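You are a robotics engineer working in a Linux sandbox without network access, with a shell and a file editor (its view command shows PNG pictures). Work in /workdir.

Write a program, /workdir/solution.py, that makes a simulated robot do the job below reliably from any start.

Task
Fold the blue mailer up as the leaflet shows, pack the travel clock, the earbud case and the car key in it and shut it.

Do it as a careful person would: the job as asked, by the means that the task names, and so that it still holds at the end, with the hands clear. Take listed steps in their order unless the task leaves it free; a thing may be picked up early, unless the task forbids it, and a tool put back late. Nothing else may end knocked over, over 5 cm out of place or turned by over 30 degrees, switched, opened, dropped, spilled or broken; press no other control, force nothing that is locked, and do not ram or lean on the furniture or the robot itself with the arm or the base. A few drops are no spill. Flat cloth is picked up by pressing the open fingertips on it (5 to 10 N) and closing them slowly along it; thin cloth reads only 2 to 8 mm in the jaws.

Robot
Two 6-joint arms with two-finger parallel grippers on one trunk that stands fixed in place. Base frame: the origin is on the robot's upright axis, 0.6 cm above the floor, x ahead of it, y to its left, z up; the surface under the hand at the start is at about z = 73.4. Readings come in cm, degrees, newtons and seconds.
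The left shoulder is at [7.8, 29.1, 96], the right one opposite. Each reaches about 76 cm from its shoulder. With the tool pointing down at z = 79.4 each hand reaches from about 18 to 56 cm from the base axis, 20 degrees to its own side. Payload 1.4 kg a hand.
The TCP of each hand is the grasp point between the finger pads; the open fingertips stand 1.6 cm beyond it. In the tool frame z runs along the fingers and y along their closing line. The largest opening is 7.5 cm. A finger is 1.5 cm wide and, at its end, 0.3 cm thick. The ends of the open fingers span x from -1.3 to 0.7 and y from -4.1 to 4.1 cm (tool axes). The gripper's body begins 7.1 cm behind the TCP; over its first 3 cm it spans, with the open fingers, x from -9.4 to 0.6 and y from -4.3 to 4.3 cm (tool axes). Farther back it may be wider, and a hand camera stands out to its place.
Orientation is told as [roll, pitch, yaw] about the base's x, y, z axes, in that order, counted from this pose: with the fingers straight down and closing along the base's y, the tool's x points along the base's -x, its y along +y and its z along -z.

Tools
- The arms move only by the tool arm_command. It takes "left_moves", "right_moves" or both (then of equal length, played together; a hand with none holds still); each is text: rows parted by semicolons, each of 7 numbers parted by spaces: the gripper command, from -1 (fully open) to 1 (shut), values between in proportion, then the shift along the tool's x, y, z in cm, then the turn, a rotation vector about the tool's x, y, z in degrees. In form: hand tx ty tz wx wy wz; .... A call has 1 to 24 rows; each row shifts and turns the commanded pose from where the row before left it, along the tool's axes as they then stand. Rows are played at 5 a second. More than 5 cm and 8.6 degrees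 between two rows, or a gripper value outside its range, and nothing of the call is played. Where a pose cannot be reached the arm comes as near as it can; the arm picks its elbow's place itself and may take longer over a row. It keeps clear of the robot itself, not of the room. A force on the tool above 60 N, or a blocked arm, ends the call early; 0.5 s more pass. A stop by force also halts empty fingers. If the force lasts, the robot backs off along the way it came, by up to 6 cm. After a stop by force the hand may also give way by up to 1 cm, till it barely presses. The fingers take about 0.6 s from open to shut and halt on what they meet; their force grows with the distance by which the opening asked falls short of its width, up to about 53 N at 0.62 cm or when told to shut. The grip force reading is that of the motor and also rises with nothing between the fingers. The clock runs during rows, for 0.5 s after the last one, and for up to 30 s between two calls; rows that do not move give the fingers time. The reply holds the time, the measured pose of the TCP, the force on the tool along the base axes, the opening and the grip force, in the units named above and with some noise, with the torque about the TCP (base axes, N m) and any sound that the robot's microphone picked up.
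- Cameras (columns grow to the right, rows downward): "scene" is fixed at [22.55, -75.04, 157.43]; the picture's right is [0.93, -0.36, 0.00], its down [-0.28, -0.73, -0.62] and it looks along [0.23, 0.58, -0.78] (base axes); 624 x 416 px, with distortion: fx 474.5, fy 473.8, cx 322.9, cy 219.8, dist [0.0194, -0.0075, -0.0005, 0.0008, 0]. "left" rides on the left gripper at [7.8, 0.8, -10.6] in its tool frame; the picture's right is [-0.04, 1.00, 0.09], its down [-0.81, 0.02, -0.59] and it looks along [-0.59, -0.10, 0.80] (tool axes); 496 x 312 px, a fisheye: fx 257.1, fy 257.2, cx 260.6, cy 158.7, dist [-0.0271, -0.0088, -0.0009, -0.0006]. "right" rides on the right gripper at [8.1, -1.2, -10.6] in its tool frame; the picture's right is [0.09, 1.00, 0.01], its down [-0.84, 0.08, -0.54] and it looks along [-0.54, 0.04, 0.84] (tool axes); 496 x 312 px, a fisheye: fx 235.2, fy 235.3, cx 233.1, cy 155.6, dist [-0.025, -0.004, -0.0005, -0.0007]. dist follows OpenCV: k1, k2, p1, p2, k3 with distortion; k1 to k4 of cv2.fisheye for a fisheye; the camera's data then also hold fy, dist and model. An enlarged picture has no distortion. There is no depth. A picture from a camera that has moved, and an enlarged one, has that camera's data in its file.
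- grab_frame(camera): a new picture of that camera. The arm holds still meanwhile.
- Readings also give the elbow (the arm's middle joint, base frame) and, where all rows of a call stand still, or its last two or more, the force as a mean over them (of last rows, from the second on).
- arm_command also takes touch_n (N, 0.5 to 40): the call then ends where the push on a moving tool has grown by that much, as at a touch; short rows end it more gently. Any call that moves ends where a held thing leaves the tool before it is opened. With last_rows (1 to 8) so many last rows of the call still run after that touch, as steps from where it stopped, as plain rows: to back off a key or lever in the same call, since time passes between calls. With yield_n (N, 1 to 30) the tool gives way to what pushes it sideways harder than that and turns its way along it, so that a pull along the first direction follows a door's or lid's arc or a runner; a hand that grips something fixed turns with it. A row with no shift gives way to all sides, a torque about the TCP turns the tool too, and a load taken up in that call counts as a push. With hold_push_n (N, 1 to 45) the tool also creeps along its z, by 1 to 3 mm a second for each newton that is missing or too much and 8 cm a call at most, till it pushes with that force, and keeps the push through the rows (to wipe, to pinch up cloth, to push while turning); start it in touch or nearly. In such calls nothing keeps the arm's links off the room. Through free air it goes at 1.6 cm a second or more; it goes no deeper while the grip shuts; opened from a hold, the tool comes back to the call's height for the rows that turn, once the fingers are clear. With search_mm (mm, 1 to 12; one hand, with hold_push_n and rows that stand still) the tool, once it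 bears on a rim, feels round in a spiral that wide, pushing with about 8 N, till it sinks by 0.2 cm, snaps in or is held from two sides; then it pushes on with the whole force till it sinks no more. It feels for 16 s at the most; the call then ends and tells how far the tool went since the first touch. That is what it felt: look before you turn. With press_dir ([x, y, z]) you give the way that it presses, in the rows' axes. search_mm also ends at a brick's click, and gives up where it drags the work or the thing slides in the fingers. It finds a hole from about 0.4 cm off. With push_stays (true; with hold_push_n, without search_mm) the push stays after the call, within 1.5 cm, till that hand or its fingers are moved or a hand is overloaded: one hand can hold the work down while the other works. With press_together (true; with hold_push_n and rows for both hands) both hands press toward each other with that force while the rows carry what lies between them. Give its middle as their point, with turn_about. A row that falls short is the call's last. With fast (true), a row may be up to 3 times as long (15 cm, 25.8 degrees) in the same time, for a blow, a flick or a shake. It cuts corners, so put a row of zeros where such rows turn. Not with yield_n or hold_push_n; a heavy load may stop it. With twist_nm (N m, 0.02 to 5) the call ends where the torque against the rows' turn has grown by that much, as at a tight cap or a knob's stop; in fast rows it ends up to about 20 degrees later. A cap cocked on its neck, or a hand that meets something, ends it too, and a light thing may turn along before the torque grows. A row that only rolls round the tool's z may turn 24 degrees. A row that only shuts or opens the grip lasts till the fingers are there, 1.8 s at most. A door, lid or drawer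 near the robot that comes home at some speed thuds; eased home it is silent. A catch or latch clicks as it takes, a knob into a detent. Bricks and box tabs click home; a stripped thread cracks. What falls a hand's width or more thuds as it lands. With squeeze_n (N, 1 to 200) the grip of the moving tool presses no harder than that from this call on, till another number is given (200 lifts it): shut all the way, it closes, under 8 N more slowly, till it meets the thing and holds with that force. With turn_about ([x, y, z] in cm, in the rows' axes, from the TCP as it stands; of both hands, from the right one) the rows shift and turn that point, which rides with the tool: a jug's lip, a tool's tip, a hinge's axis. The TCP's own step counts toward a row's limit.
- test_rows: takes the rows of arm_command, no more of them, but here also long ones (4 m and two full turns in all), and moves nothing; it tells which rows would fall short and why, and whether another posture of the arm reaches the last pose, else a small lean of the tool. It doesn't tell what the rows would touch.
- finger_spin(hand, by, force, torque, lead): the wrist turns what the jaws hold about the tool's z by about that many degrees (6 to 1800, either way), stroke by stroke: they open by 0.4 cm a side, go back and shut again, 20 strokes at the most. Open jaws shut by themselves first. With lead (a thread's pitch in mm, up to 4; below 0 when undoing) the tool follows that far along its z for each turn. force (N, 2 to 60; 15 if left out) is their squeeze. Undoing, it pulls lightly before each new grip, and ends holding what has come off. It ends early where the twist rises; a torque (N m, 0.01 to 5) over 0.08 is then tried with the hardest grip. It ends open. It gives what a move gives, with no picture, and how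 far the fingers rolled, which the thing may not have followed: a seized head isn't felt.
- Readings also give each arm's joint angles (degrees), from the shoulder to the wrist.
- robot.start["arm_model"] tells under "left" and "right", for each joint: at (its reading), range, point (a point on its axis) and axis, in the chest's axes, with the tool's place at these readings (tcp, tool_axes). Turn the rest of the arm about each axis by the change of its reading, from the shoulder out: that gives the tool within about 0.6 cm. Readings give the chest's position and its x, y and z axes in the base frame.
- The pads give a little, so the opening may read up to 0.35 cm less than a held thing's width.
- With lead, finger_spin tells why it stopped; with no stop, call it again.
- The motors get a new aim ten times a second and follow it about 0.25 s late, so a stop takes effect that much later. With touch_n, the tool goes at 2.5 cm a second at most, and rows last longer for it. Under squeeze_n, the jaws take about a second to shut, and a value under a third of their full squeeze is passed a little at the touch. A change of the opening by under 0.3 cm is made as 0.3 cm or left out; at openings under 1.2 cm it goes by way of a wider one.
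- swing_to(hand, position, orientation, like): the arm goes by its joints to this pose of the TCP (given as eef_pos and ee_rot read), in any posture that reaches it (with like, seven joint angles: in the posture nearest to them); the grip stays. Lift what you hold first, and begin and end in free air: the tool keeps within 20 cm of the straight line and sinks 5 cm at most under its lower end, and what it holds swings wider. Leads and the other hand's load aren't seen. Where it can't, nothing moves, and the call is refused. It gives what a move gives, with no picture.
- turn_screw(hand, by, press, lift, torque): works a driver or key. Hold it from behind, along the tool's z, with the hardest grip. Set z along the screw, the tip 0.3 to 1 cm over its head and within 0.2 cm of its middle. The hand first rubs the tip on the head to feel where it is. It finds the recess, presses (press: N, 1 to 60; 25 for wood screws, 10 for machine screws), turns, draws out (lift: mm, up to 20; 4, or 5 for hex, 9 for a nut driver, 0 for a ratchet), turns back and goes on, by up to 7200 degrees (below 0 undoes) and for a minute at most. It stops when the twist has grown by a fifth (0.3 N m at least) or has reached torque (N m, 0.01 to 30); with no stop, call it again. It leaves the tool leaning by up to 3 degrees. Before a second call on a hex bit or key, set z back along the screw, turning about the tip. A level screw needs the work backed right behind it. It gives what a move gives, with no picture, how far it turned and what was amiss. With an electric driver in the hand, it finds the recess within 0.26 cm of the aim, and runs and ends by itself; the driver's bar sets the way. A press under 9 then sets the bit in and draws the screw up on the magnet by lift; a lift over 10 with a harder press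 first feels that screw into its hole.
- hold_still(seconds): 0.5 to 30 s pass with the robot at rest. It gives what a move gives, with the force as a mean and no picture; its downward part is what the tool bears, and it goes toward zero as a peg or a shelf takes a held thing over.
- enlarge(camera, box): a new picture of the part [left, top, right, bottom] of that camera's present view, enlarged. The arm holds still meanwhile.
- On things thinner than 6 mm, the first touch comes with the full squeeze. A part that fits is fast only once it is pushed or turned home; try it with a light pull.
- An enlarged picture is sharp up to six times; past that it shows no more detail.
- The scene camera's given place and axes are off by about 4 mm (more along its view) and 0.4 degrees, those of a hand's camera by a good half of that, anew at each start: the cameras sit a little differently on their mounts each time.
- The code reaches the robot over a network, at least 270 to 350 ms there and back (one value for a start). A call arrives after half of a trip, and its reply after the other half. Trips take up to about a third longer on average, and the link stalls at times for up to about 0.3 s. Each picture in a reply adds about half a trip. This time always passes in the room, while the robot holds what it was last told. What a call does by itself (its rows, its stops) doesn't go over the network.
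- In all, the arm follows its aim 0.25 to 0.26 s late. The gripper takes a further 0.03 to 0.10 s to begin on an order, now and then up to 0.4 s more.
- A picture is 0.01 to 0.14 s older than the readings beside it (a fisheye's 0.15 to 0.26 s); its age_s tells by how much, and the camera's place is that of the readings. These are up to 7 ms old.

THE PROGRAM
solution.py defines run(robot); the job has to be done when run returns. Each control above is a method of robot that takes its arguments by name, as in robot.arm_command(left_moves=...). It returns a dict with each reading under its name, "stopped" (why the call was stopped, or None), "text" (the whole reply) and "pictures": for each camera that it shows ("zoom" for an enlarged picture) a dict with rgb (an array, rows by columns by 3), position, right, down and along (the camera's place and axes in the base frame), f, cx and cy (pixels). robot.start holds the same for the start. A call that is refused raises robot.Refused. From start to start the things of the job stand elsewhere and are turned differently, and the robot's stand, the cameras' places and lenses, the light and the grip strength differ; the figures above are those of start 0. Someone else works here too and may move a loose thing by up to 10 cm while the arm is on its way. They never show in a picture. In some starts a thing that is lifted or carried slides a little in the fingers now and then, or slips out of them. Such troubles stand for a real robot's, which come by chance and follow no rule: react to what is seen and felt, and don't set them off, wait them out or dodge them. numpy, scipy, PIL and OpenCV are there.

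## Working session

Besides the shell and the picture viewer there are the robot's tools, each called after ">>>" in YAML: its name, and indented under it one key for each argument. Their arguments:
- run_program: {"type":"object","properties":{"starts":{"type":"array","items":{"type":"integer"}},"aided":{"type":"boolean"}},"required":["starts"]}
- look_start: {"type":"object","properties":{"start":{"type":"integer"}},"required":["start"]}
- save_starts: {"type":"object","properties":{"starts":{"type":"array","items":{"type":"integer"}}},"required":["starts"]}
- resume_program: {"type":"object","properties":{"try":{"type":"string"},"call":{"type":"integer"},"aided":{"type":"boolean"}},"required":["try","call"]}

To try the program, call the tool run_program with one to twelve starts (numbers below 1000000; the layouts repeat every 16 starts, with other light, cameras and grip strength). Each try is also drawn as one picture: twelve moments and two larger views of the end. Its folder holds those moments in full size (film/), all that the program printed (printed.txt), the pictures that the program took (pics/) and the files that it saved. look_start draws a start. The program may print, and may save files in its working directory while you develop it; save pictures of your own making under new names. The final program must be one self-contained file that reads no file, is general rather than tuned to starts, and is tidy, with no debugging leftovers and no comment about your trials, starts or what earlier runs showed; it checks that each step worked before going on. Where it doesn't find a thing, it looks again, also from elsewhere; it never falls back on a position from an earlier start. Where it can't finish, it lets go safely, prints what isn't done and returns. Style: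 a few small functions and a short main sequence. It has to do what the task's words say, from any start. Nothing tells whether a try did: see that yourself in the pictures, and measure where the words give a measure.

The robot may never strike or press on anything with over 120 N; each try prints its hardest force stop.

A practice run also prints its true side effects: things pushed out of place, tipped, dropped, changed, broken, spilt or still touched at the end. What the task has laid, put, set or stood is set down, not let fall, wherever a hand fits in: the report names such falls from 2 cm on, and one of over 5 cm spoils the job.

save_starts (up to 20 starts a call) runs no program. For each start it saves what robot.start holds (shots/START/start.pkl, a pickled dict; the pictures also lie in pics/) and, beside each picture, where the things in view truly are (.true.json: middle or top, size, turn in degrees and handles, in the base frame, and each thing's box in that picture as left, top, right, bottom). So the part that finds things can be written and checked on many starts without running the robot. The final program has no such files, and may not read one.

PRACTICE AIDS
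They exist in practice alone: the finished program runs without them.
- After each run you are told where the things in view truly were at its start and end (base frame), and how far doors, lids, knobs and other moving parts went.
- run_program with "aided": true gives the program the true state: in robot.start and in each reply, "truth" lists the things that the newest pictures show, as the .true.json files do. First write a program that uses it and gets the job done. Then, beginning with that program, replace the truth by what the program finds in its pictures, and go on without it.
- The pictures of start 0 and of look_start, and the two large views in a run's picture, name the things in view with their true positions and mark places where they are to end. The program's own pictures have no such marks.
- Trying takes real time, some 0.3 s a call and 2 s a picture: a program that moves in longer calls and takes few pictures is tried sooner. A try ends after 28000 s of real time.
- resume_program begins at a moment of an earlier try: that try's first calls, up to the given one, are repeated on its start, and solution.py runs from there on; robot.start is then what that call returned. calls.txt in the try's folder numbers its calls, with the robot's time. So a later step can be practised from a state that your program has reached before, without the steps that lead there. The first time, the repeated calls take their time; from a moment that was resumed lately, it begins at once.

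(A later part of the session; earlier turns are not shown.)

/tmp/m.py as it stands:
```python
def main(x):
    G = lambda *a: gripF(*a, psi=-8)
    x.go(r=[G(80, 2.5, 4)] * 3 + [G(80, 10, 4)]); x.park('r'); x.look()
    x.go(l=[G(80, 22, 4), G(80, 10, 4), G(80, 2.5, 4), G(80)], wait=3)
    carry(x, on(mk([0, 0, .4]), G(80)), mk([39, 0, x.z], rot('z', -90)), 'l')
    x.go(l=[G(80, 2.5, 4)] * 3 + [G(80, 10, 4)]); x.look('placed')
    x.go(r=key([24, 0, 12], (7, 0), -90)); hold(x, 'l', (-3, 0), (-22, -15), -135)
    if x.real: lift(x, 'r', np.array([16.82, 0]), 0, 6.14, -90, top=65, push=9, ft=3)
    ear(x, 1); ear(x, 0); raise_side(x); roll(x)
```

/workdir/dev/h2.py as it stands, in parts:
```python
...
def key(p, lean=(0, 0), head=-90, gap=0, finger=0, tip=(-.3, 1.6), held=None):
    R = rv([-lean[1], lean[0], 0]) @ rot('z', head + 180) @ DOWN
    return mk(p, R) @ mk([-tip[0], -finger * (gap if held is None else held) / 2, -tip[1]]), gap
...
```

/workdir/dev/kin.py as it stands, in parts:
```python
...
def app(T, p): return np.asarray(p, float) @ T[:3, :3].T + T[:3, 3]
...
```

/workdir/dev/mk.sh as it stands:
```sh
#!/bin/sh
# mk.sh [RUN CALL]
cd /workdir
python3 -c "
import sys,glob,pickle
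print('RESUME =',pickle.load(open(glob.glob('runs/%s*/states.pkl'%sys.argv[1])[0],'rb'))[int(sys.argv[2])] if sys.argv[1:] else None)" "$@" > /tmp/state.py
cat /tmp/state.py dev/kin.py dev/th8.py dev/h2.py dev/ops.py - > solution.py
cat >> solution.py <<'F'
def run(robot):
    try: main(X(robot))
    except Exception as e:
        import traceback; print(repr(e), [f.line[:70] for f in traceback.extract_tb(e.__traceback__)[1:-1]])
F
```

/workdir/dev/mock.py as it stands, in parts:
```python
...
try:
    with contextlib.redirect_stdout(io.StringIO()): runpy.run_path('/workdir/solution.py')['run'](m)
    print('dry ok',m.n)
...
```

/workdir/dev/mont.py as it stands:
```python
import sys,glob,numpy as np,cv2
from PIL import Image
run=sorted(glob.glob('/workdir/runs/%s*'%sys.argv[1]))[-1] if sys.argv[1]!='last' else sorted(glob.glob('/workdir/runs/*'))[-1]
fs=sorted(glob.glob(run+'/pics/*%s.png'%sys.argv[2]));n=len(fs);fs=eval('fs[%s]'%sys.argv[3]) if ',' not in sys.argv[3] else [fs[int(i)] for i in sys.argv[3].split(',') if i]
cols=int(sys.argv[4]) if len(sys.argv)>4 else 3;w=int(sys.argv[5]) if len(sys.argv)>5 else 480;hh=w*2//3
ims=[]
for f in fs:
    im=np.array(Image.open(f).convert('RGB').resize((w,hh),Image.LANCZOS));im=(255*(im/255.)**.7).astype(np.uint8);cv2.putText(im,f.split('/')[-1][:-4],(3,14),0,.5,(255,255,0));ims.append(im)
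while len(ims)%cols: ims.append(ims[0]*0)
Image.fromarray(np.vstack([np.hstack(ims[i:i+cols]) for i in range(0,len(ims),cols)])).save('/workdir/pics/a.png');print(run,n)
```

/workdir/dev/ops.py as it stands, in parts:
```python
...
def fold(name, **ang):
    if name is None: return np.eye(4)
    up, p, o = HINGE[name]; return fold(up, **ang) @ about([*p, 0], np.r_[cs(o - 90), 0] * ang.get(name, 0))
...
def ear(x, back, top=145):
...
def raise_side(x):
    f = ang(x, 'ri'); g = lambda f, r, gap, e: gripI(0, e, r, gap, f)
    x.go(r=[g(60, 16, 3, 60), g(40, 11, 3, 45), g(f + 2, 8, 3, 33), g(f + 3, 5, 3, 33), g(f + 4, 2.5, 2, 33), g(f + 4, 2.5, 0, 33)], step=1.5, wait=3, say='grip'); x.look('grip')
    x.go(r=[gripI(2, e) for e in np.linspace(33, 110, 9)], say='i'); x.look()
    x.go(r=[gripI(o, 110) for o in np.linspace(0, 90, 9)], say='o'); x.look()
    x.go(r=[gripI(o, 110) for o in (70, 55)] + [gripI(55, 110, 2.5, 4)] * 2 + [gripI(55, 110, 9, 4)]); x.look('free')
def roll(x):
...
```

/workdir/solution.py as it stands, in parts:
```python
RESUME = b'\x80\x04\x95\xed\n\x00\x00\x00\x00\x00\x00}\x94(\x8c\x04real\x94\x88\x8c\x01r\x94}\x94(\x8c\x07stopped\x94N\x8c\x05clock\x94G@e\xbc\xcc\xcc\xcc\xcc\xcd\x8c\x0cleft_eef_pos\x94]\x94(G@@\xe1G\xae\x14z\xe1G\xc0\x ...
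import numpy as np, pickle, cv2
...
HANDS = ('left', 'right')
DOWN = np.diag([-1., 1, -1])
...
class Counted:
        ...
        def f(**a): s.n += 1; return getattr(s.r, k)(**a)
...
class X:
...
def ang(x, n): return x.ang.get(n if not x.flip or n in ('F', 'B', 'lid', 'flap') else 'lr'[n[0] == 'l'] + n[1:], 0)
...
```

```bash
cd /workdir/dev; cat > dry.py <<'E'
# kinematics-only dry run of solution.py from its embedded state
import sys,os
os.chdir('/tmp'); G={}; exec(open('/workdir/solution.py').read(),G); globals().update(G)
class R:
    start={}
    def arm_command(s,**k):
        r={'text':'','stopped':None}
        for h in HANDS:
            T=x.cmd[h]; r.update({h+'_eef_pos':T[:3,3],h+'_ee_rot':Rot.from_matrix(T[:3,:3]@DOWN).as_euler('xyz',degrees=True),h+'_ft_force':0,h+'_torque':0,h+'_finger_gap':0,h+'_grip_force':0})
        return r
x=X(R()); x.dry=True
def look(tag='',*a,**k):
    if tag=='rel':
        for n in('li','ri'): x.ang[n]=x.ang.get(n,0)+28
X.look=staticmethod(look)
go=X.go; X.go=lambda s,*a,say=None,**k: go(s,*a,**k)
try: main(x); print('dry ok')
except Exception as e:
    import traceback; print(repr(e), [f.line[:90] for f in traceback.extract_tb(e.__traceback__)[1:-1]],[f.lineno for f in traceback.extract_tb(e.__traceback__)])
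E
sed -i "s/exec(open('\/workdir\/solution.py').read(),G)/exec(compile(open('\/workdir\/solution.py').read(),'\/workdir\/solution.py','exec'),G)/" dry.py
sed -i 's/G(80, 22, 4), //' /tmp/m.py; ./mk.sh 036 93 < /tmp/m.py; python3 dry.py
```

```text
dry ok
```

>>> resume_program:
  try: "036_start8"
  call: 93
  aided: true

```text
start 8: the program ran to its end; ended at 212 s after 18 calls; force stops 0; side effects: lp box is still touched; picture: runs/038_start8/film.png
truly, at the start (base frame, cm): blue mailer middle [40.1, 9.6, 73.5], turned -112.0 degrees; travel clock middle [52.6, 41.3, 74.2], turned -87.0 degrees; blue mailer inside top [40.5, 9.4, 73.7], turned -112.0 degrees; earbud case middle [25.8, 42.6, 74.5], turned -94.0 degrees; car key middle [44.0, -30.2, 74.2], turned -148.0 degrees; blue mailer left front ear middle [36.5, 24.2, 73.5], turned to -0.0 degrees (shut 90.0, open 0.0); blue mailer left wall top middle [46.4, 24.8, 73.5], turned to 0.0 degrees (shut 90.0, open 0.0); blue mailer left inner wall middle [47.7, 28.0, 73.5], turned to 0.0 degrees (shut 90.0, open 0.0); blue mailer left outer wall middle [45.1, 21.6, 73.5], turned to -0.0 degrees (shut 90.0, open 0.0); blue mailer front wall middle [31.8, 13.0, 73.5], turned to 0.0 degrees (shut 90.0, open 0.0); blue mailer left back ear middle [53.0, 17.4, 73.5], turned to 0.0 degrees (shut 90.0, open 0.0); blue mailer right inner wall middle [32.6, -8.9, 73.5], turned to 0.0 degrees (shut 90.0, open 0.0); blue mailer right front ear middle [27.3, 1.7, 73.5], turned to -0.0 degrees (shut 90.0, open 0.0); blue mailer back wall middle [48.5, 6.1, 73.5], turned to -0.0 degrees (shut 90.0, open 0.0); blue mailer right wall top middle [33.9, -5.7, 73.5], turned to 0.0 degrees (shut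 90.0, open 0.0); blue mailer right outer wall middle [35.2, -2.5, 73.5], turned to -0.0 degrees (shut 90.0, open 0.0)
truly, at the end (base frame, cm): blue mailer middle [39.0, 0.0, 73.5], turned -91.0 degrees; travel clock middle [52.6, 41.3, 74.2], turned -87.0 degrees; blue mailer inside top [39.4, 0.0, 73.7], turned -91.0 degrees; earbud case middle [25.8, 42.6, 74.5], turned -94.0 degrees; car key middle [43.8, -30.8, 74.2], turned -145.0 degrees; blue mailer front wall middle [32.4, 0.1, 76.6], turned to 77.0 degrees (shut 90.0, open 0.0); blue mailer back wall middle [46.0, 0.0, 76.5], turned to 69.6 degrees (shut 90.0, open 0.0); blue mailer left inner wall middle [39.2, 19.2, 75.6], turned to 38.6 degrees (shut 90.0, open 0.0); blue mailer right outer wall middle [38.8, -13.0, 73.5], turned to 0.0 degrees (shut 90.0, open 0.0); blue mailer right front ear middle [32.0, -12.0, 76.4], turned to -4.9 degrees (shut 90.0, open 0.0); blue mailer right back ear middle [45.8, -12.2, 76.3], turned to -1.2 degrees (shut 90.0, open 0.0); blue mailer left wall top middle [39.1, 16.5, 73.6], turned to 1.2 degrees (shut 90.0, open 0.0); blue mailer right wall top middle [38.8, -16.4, 73.5], turned to -0.0 degrees (shut 90.0, open 0.0); blue mailer left outer wall middle [39.1, 13.0, 73.5], turned to 0.6 degrees (shut 90.0, open 0.0); blue mailer lid middle [49.0, -0.1, 84.8], turned to 0.4 degrees (shut 90.0, open 0.0); blue mailer left front ear middle [32.3, 12.2, 76.4], turned to -4.9 degrees (shut 90.0, open 0.0)
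truly, parts that move: blue mailer left front ear turns from 90 (shut) to 0 (open) degrees: -0 at the start, -4.9 to -0 on the way, -4.9 at the end; blue mailer left wall top turns from 90 (shut) to 0 (open) degrees: 0 at the start, -3.1 to 5 on the way, 1.2 at the end; blue mailer left inner wall turns from 90 (shut) to 0 (open) degrees: 0 at the start, 0 to 70.2 on the way, 38.6 at the end; blue mailer left outer wall turns from 90 (shut) to 0 (open) degrees: -0 at the start, -0 to 1.4 on the way, 0.6 at the end; blue mailer front wall turns from 90 (shut) to 0 (open) degrees: 0 at the start, 0 to 79.5 on the way, 77 at the end; blue mailer left back ear turns from 90 (shut) to 0 (open) degrees: 0 at the start, -1.2 to 0 on the way, -1.2 at the end; blue mailer right inner wall turns from 90 (shut) to 0 (open) degrees: 0 at the start, 0 to 0 on the way, -0 at the end; blue mailer right front ear turns from 90 (shut) to 0 (open) degrees: -0 at the start, -4.9 to -0 on the way, -4.9 at the end
LOOK  [ 35.6 -10. ] 73.5 170.1 tilt 0 lbe=-1 #96
   carry l tip [-4.16 -7.16  2.75] lag [ 0.1 -0.2 -0.1 -0.4 -0.1 -0.7] F [-0.2, 1.4, -1.5] T [0.03, -0.01, -0.07] gap 0.22 50.8
LOOK carried [38.98  0.04] 73.6 -90.8 tilt 1 B=70 F=80 li=61 #100
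LOOK placed [38.98  0.04] 73.5 -90.8 tilt 0 F=77 #102
   hold l tip [-3.83 -0.72 -0.45] lag [ 2.4  2.1  1.6  5.2 -5.  -0. ] F [-1.8, -3.3, 35.6] T [0.08, -0.08, 0.04] gap 0.0 37.0
LOOK held [39.    0.03] 73.5 -90.6 tilt 0 lt=1 #105
   edge r tip [20.28  0.    0.18] lag [-0.4  2.4 -0.3  5.3  0.2  0.1] F [1.1, 6.4, 6.1] T [0.24, 0.0, -0.02] gap 4.06 2.9
   top r tip [15.9   0.12  5.28] lag [-0.3  0.6 -0.3 -0.2  0.4  0.3] F [0.4, 0.7, 0.4] T [0.0, 0.0, 0.0] gap 4.0 0.1
LOOK top [39.    0.04] 73.5 -90.6 tilt 0 li=70 lo=1 lt=5 #109
LOOK rel [39.    0.04] 73.5 -90.6 tilt 0 li=39 lt=1 #111
AssertionError() ["if x.real: lift(x, 'r', np.array([16.82, 0]), 0, 6.14, -90, top=65, pu"]
```

```bash
cd /workdir; python3 dev/mont.py last zoom 0:6 3 520
```

```text
/workdir/runs/038_start8 7
```

View /workdir/pics/a.png

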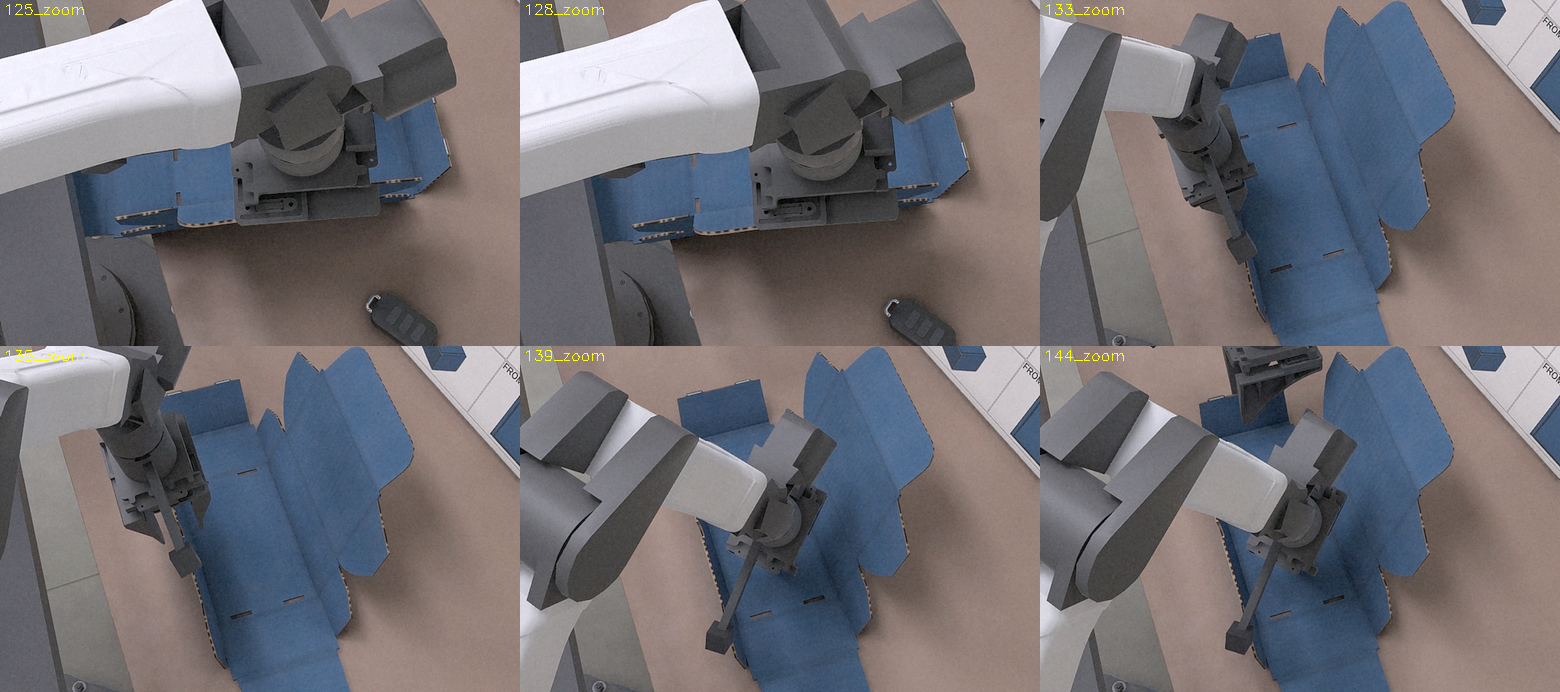

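```bash
cd /workdir/dev; cat > /tmp/m.py <<'E'
def main(x):
    ear(x, 1); ear(x, 0); raise_side(x); roll(x)
E
./mk.sh 038 111 < /tmp/m.py; python3 dry.py
```

```text
dry ok
```

>>> resume_program:
  try: "038_start8"
  call: 111
  aided: true

```text
start 8: the program ran to its end; ended at 266 s after 32 calls; force stops 1, the hardest at 69 N; side effects: lp box is still touched; lp box left side is still touched; lp box left inner is still touched; picture: runs/039_start8/film.png
truly, at the start (base frame, cm): blue mailer middle [40.1, 9.6, 73.5], turned -112.0 degrees; travel clock middle [52.6, 41.3, 74.2], turned -87.0 degrees; blue mailer inside top [40.5, 9.4, 73.7], turned -112.0 degrees; earbud case middle [25.8, 42.6, 74.5], turned -94.0 degrees; car key middle [44.0, -30.2, 74.2], turned -148.0 degrees; blue mailer left front ear middle [36.5, 24.2, 73.5], turned to -0.0 degrees (shut 90.0, open 0.0); blue mailer left wall top middle [46.4, 24.8, 73.5], turned to 0.0 degrees (shut 90.0, open 0.0); blue mailer left inner wall middle [47.7, 28.0, 73.5], turned to 0.0 degrees (shut 90.0, open 0.0); blue mailer left outer wall middle [45.1, 21.6, 73.5], turned to -0.0 degrees (shut 90.0, open 0.0); blue mailer front wall middle [31.8, 13.0, 73.5], turned to 0.0 degrees (shut 90.0, open 0.0); blue mailer left back ear middle [53.0, 17.4, 73.5], turned to 0.0 degrees (shut 90.0, open 0.0); blue mailer right inner wall middle [32.6, -8.9, 73.5], turned to 0.0 degrees (shut 90.0, open 0.0); blue mailer right front ear middle [27.3, 1.7, 73.5], turned to -0.0 degrees (shut 90.0, open 0.0); blue mailer back wall middle [48.5, 6.1, 73.5], turned to -0.0 degrees (shut 90.0, open 0.0); blue mailer right wall top middle [33.9, -5.7, 73.5], turned to 0.0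 degrees (shut 90.0, open 0.0); blue mailer right outer wall middle [35.2, -2.5, 73.5], turned to -0.0 degrees (shut 90.0, open 0.0)
truly, at the end (base frame, cm): blue mailer middle [39.3, 0.2, 73.5], turned -93.0 degrees; travel clock middle [52.6, 41.3, 74.2], turned -87.0 degrees; blue mailer inside top [39.7, 0.2, 73.7], turned -93.0 degrees; earbud case middle [25.8, 42.6, 74.5], turned -94.0 degrees; car key middle [43.8, -30.8, 74.2], turned -145.0 degrees; blue mailer left inner wall middle [39.7, 7.3, 78.8], turned to 107.4 degrees (shut 90.0, open 0.0); blue mailer left outer wall middle [39.8, 10.1, 76.7], turned to 90.0 degrees (shut 90.0, open 0.0); blue mailer left front ear middle [35.1, 9.9, 77.3], turned to 90.4 degrees (shut 90.0, open 0.0); blue mailer left back ear middle [44.8, 9.5, 77.4], turned to 90.2 degrees (shut 90.0, open 0.0); blue mailer front wall middle [32.2, 0.6, 76.4], turned to 66.9 degrees (shut 90.0, open 0.0); blue mailer back wall middle [46.8, -0.1, 76.3], turned to 61.2 degrees (shut 90.0, open 0.0); blue mailer right outer wall middle [38.7, -12.7, 73.5], turned to 0.0 degrees (shut 90.0, open 0.0); blue mailer right front ear middle [31.5, -11.5, 76.2], turned to -4.9 degrees (shut 90.0, open 0.0); blue mailer right back ear middle [46.2, -12.2, 76.1], turned to -1.2 degrees (shut 90.0, open 0.0); blue mailer right wall top middle [38.6, -16.2, 73.5], turned to -0.0 degrees (shut 90.0, open 0.0); blue mailer left lid wing middle [51.5, 10.7, 84.2], turned to 0.5 degrees (shut 90.0, open 0.0)
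truly, parts that move: blue mailer left front ear turns from 90 (shut) to 0 (open) degrees: -0 at the start, -4.9 to 139.9 on the way, 90.4 at the end; blue mailer left wall top turns from 90 (shut) to 0 (open) degrees: 0 at the start, -3.1 to 14.3 on the way, 14.3 at the end; blue mailer left inner wall turns from 90 (shut) to 0 (open) degrees: 0 at the start, 0 to 108.7 on the way, 107.4 at the end; blue mailer left outer wall turns from 90 (shut) to 0 (open) degrees: -0 at the start, -0 to 90.2 on the way, 90 at the end; blue mailer front wall turns from 90 (shut) to 0 (open) degrees: 0 at the start, 0 to 79.5 on the way, 66.9 at the end; blue mailer left back ear turns from 90 (shut) to 0 (open) degrees: 0 at the start, -1.2 to 134.6 on the way, 90.2 at the end; blue mailer right inner wall turns from 90 (shut) to 0 (open) degrees: 0 at the start, 0 to 0 on the way, -0 at the end; blue mailer right front ear turns from 90 (shut) to 0 (open) degrees: -0 at the start, -4.9 to -0 on the way, -4.9 at the end
LOOK at [39.    0.04] 73.5 -90.6 tilt 0  #113
   90 r tip [10.76  2.73  3.12] lag [ 0.4  0.8 -0.  -0.3 -0.4  0.9] F [2.6, -0.3, -1.3] T [0.03, 0.01, 0.0] gap 0.0 39.5
LOOK  [39.    0.04] 73.5 -90.6 tilt 0 lbe=83 #115
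   top r tip [6.76 3.56 2.71] lag [-0.1  0.6  0.1 -0.3  0.4  0.3] F [-2.1, 1.6, 0.9] T [0.02, 0.02, -0.03] gap 0.0 39.3
LOOK  [39.    0.04] 73.5 -90.6 tilt 0 B=63 lbe=135 #117
LOOK rbe [39.    0.04] 73.5 -90.6 tilt 0 B=60 lbe=72 #119
LOOK at [39.    0.04] 73.5 -90.6 tilt 0  #121
   90 r tip [10.84 -2.23  2.41] lag [-0.2  0.8 -0.2  0.5  0.5  0.8] F [-2.0, 2.7, 1.9] T [0.06, -0.04, -0.05] gap 0.0 39.1
LOOK  [39.    0.04] 73.5 -90.6 tilt 0 F=79 lfe=82 #123
   top r tip [ 6.52 -2.87  2.33] lag [ 0.4  0.3  0.1  0.1 -0.5  1.2] F [0.0, 0.3, 0.5] T [0.05, -0.03, 0.02] gap 0.0 39.7
LOOK  [39.    0.04] 73.5 -90.6 tilt 0 F=71 lfe=140 #125
LOOK rfe [39.    0.06] 73.5 -90.6 tilt 0 F=67 lfe=74 #127
   grip r tip [19.01 -1.5   1.48] lag [-0.   0.4 -0.2  0.  -0.1  0.7] F [-1.2, 1.3, 1.4] T [0.01, -0.09, -0.02] gap 0.22 51.2
LOOK grip [39.    0.04] 73.5 -90.6 tilt 0 li=33 lo=2 lt=-1 #130
   i r tip [16.07 -1.29  2.63] lag [ 0.2  0.1  0.1 -1.3 -0.2 -0.1] F [-4.2, 0.6, 2.3] T [-0.12, -0.84, -0.4] gap 0.22 50.8
LOOK  [39.12  0.14] 73.5 -91.4 tilt 0 li=99 lo=1 lt=9 #132
   !! None ['the left forearm leant on something, up to 9 N']
   o r tip [ 9.87 -1.55  9.5 ] lag [ 0.   0.9  0.1  0.2  1.  -0. ] F [-6.0, 4.6, -6.3] T [-0.05, -1.06, -0.77] gap 0.22 50.9
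LOOK  [39.32  0.24] 73.5 -92.6 tilt 0 lbe=84 lfe=85 li=29 lo=81 lt=0 #134
   !! None ['the left forearm leant on something, up to 8 N']
LOOK free [39.32  0.24] 73.5 -92.6 tilt 0 lbe=72 lfe=74 li=46 lo=38 lt=1 #136
LOOK at [39.32  0.24] 73.5 -92.6 tilt 0  #138
   180 r tip [ 9.04 -0.53  7.46] lag [0.  0.5 0.2 0.  0.5 0.3] F [-2.3, 2.8, 2.1] T [-0.04, 0.02, 0.0] gap 5.98 0.1
LOOK  [39.32  0.24] 73.5 -92.6 tilt 0 lbe=90 lfe=90 li=86 lo=90 lt=8 #140
   225 r tip [ 8.67 -0.61  5.11] lag [-0.   0.6  1.1 -0.1  0.4  0.2] F [-9.5, 7.0, 36.2] T [-0.52, 0.24, -0.16] gap 3.9 0.0
LOOK  [39.32  0.24] 73.5 -92.6 tilt 0 li=108 lt=13 #142
   !! stopped in row 6 (left hand): the force on the tool passed its limit at 69 N (the readings are from after the stop); the commanded pose is now the measured one []
Exception('short') ['ear(x, 1); ear(x, 0); raise_side(x); roll(x)', 'x.go(r=[k(90, 45 + 30 * s, 90 + 13 * s) for s in np.linspace(0, 1, 7)]']
```

```bash
cd /workdir; python3 dev/mont.py last zoom 0:16:1 4 400
```

```text
/workdir/runs/039_start8 16
```

View /workdir/pics/a.png

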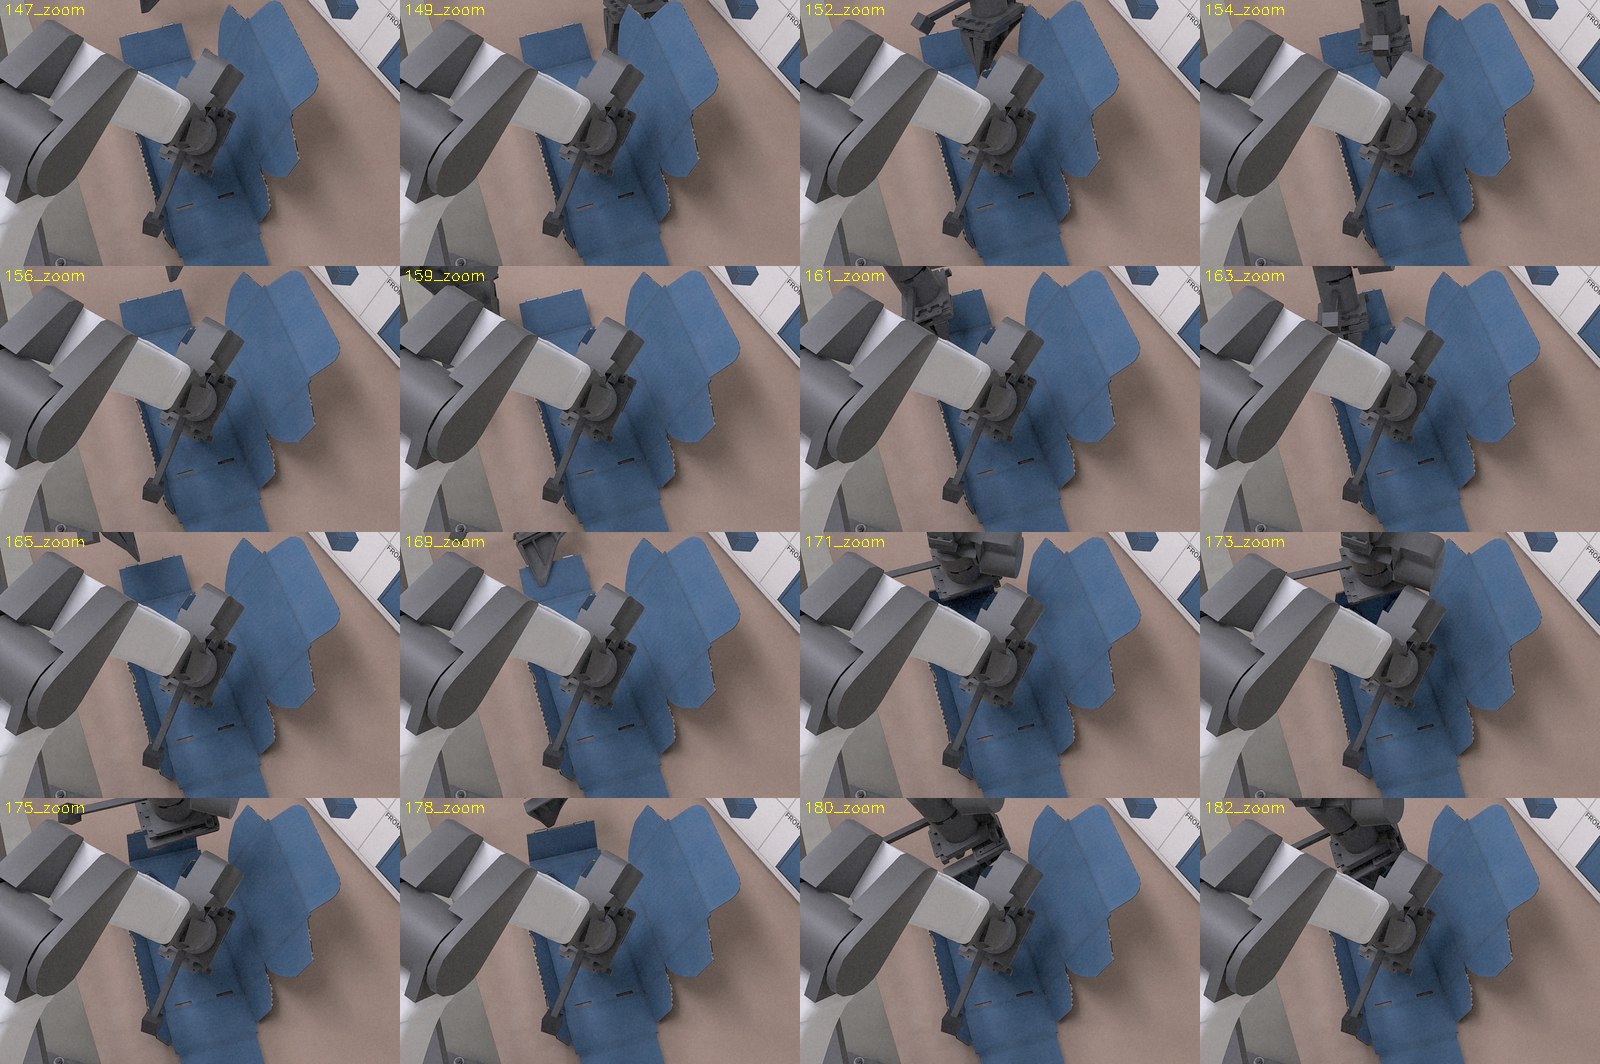

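```bash
cd /workdir/dev; grep -n "OUT" util.py | head -5; sed -n '/^OUT\|^HALF\|^half/,+4p' util.py | cut -c1-600; cat >> ops.py <<'E'
def nudge(x, w, top=90):
    a0 = ang(x, w)
    k = (lambda a, up=0: key(app(fold('F', F=a), [6, -10.5, -.45]) + [0, 0, up], (15, -15), -170)) if w == 'F' else (lambda a, up=0: key(app(fold('B', B=a), [7, 10.5, -.45]) + [1.5 * up, 0, .5 * up], (50, 8), -175))
    x.go(r=[k(a0 - 15, 9), k(a0 - 15)] + [k(a) for a in np.linspace(a0, top, 5)], wait=1, say='nudge'); x.look()
    x.go(r=[k(a) for a in np.linspace(top, 55, 5)] + [k(55, 9)]); x.look('nudged')
E
cat > /tmp/m.py <<'E'
def main(x):
    nudge(x, 'F'); x.go(r=key([22, 0, 15], (35, 0), -170)); nudge(x, 'B'); x.go(r=key([22, 0, 18], (15, -10), -120)); roll(x)
E
./mk.sh 039 136 < /tmp/m.py; python3 dry.py
```

```text
32:OUT=np.array(HALF+[(-u,v) for u,v in HALF[-2:0:-1]])
HALF=[(0,-11.14),(0.55,-11.28),(0.92,-11.66),(1.05,-12.19),(9.61,-12.19),(9.63,-11.98),(12.5,-11.84),(15.03,-10.44),(15.03,-6.66),(14.6,-6.24),(14.6,-6.06),(16.25,-6.06),(16.25,-5.66),(22.96,-5.32),
(22.96,5.32),(16.25,5.66),(16.25,6.06),(14.6,6.06),(14.6,6.24),(15.03,6.66),(15.03,10.44),(12.5,11.84),(9.6,12.02),(9.6,12.67),(10.6,13.08),(11.7,13.95),(13,15.45),(14.14,17.38),(14.14,21.15),(8.8,23.03),(8.79,23.79),(8.26,23.79),(8.26,27.3),(7.97,28.35),(7.1,29.18),(6.05,29.43),(0,29.43)]
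OUT=np.array(HALF+[(-u,v) for u,v in HALF[-2:0:-1]])
def boxpose(T):
    """precise pose from the pivots"""
dry ok
```

>>> resume_program:
  try: "039_start8"
  call: 136
  aided: true

```text
start 8: the program ran to its end; ended at 287 s after 17 calls; force stops 1, the hardest at 67 N; side effects: lp box is still touched; lp box left side is still touched; lp box left inner is still touched; picture: runs/040_start8/film.png
truly, at the start (base frame, cm): blue mailer middle [40.1, 9.6, 73.5], turned -112.0 degrees; travel clock middle [52.6, 41.3, 74.2], turned -87.0 degrees; blue mailer inside top [40.5, 9.4, 73.7], turned -112.0 degrees; earbud case middle [25.8, 42.6, 74.5], turned -94.0 degrees; car key middle [44.0, -30.2, 74.2], turned -148.0 degrees; blue mailer left front ear middle [36.5, 24.2, 73.5], turned to -0.0 degrees (shut 90.0, open 0.0); blue mailer left wall top middle [46.4, 24.8, 73.5], turned to 0.0 degrees (shut 90.0, open 0.0); blue mailer left inner wall middle [47.7, 28.0, 73.5], turned to 0.0 degrees (shut 90.0, open 0.0); blue mailer left outer wall middle [45.1, 21.6, 73.5], turned to -0.0 degrees (shut 90.0, open 0.0); blue mailer front wall middle [31.8, 13.0, 73.5], turned to 0.0 degrees (shut 90.0, open 0.0); blue mailer left back ear middle [53.0, 17.4, 73.5], turned to 0.0 degrees (shut 90.0, open 0.0); blue mailer right inner wall middle [32.6, -8.9, 73.5], turned to 0.0 degrees (shut 90.0, open 0.0); blue mailer right front ear middle [27.3, 1.7, 73.5], turned to -0.0 degrees (shut 90.0, open 0.0); blue mailer back wall middle [48.5, 6.1, 73.5], turned to -0.0 degrees (shut 90.0, open 0.0); blue mailer right wall top middle [33.9, -5.7, 73.5], turned to 0.0 degrees (shut 90.0, open 0.0); blue mailer right outer wall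 middle [35.2, -2.5, 73.5], turned to -0.0 degrees (shut 90.0, open 0.0)
truly, at the end (base frame, cm): blue mailer middle [38.6, 0.6, 73.5], turned -88.0 degrees; travel clock middle [52.6, 41.3, 74.2], turned -87.0 degrees; blue mailer inside top [39.0, 0.6, 73.7], turned -88.0 degrees; earbud case middle [25.8, 42.6, 74.5], turned -94.0 degrees; car key middle [43.8, -30.8, 74.2], turned -145.0 degrees; blue mailer left wall top middle [38.2, 9.9, 80.1], turned to 15.7 degrees (shut 90.0, open 0.0); blue mailer left inner wall middle [38.3, 7.2, 78.7], turned to 104.6 degrees (shut 90.0, open 0.0); blue mailer left outer wall middle [38.2, 10.2, 76.7], turned to 92.9 degrees (shut 90.0, open 0.0); blue mailer left front ear middle [33.9, 9.5, 77.2], turned to 98.8 degrees (shut 90.0, open 0.0); blue mailer left back ear middle [43.0, 9.9, 77.3], turned to 96.8 degrees (shut 90.0, open 0.0); blue mailer front wall middle [31.7, 0.3, 76.5], turned to 72.5 degrees (shut 90.0, open 0.0); blue mailer back wall middle [45.8, 0.8, 76.4], turned to 65.2 degrees (shut 90.0, open 0.0); blue mailer right outer wall middle [39.0, -12.4, 73.5], turned to 0.1 degrees (shut 90.0, open 0.0); blue mailer right front ear middle [32.0, -11.8, 76.3], turned to -4.9 degrees (shut 90.0, open 0.0); blue mailer right back ear middle [46.2, -11.3, 76.2], turned to -1.2 degrees (shut 90.0, open 0.0); blue mailer right wall top middle [39.1, -15.9, 73.5], turned to -0.0 degrees (shut 90.0, open 0.0)
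truly, parts that move: blue mailer left front ear turns from 90 (shut) to 0 (open) degrees: -0 at the start, -4.9 to 139.9 on the way, 98.8 at the end; blue mailer left wall top turns from 90 (shut) to 0 (open) degrees: 0 at the start, -1.3 to 15.7 on the way, 15.7 at the end; blue mailer left inner wall turns from 90 (shut) to 0 (open) degrees: 0 at the start, 0 to 105.6 on the way, 104.6 at the end; blue mailer left outer wall turns from 90 (shut) to 0 (open) degrees: -0 at the start, -0 to 93.4 on the way, 92.9 at the end; blue mailer front wall turns from 90 (shut) to 0 (open) degrees: 0 at the start, 0 to 79.6 on the way, 72.5 at the end; blue mailer left back ear turns from 90 (shut) to 0 (open) degrees: 0 at the start, -1.1 to 134.6 on the way, 96.8 at the end; blue mailer right inner wall turns from 90 (shut) to 0 (open) degrees: 0 at the start, 0 to 0 on the way, -0 at the end; blue mailer right front ear turns from 90 (shut) to 0 (open) degrees: -0 at the start, -4.9 to -0 on the way, -4.9 at the end
   nudge r tip [ 6.44 -7.19  4.32] lag [-0.7  0.5 -0.3 -0.5  2.7  1.1] F [-4.5, 1.4, 0.4] T [-0.03, -0.09, 0.33] gap 0.0 38.8
LOOK  [39.32  0.24] 73.5 -92.6 tilt 0 F=80 li=48 lo=36 #138
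LOOK nudged [39.31  0.23] 73.5 -92.5 tilt 0 F=77 li=46 #140
   nudge r tip [8.53 7.58 3.17] lag [ 1.3  1.4 -1.3  2.9 -2.5  1.8] F [7.6, 9.8, -4.3] T [-0.46, 0.22, -0.39] gap 0.0 39.6
LOOK  [38.8   0.46] 73.5 -89.4 tilt 0 B=70 li=42 lo=37 lw=-2 #143
LOOK nudged [38.5   0.53] 73.5 -87.7 tilt 0 B=65 lw=-0 #145
LOOK at [38.52  0.56] 73.5 -87.9 tilt 0  #148
   180 r tip [ 9.2  -0.53  7.31] lag [-0.   0.7  0.1 -0.   0.3  0.5] F [-1.6, 2.3, 1.3] T [-0.04, 0.05, -0.03] gap 6.02 0.0
LOOK  [38.52  0.56] 73.5 -87.9 tilt 0 F=72 lbe=92 lfe=92 li=88 lo=91 lt=8 #150
   225 r tip [ 8.52 -0.61  5.09] lag [-0.1  0.4  1.1 -0.1  0.5  0.2] F [-9.7, 6.5, 37.7] T [-0.58, 0.26, -0.21] gap 3.9 0.1
LOOK  [38.54  0.56] 73.5 -87.9 tilt 0 lbe=98 lfe=100 li=105 lo=93 lt=14 #152
   !! stopped in row 5 (left hand): the force on the tool passed its limit at 67 N (the readings are from after the stop); the commanded pose is now the measured one []
Exception('short') ["nudge(x, 'F'); x.go(r=key([22, 0, 15], (35, 0), -170)); nudge(x, 'B');", 'x.go(r=[k(90, 45 + 30 * s, 90 + 13 * s) for s in np.linspace(0, 1, 7)]']
```

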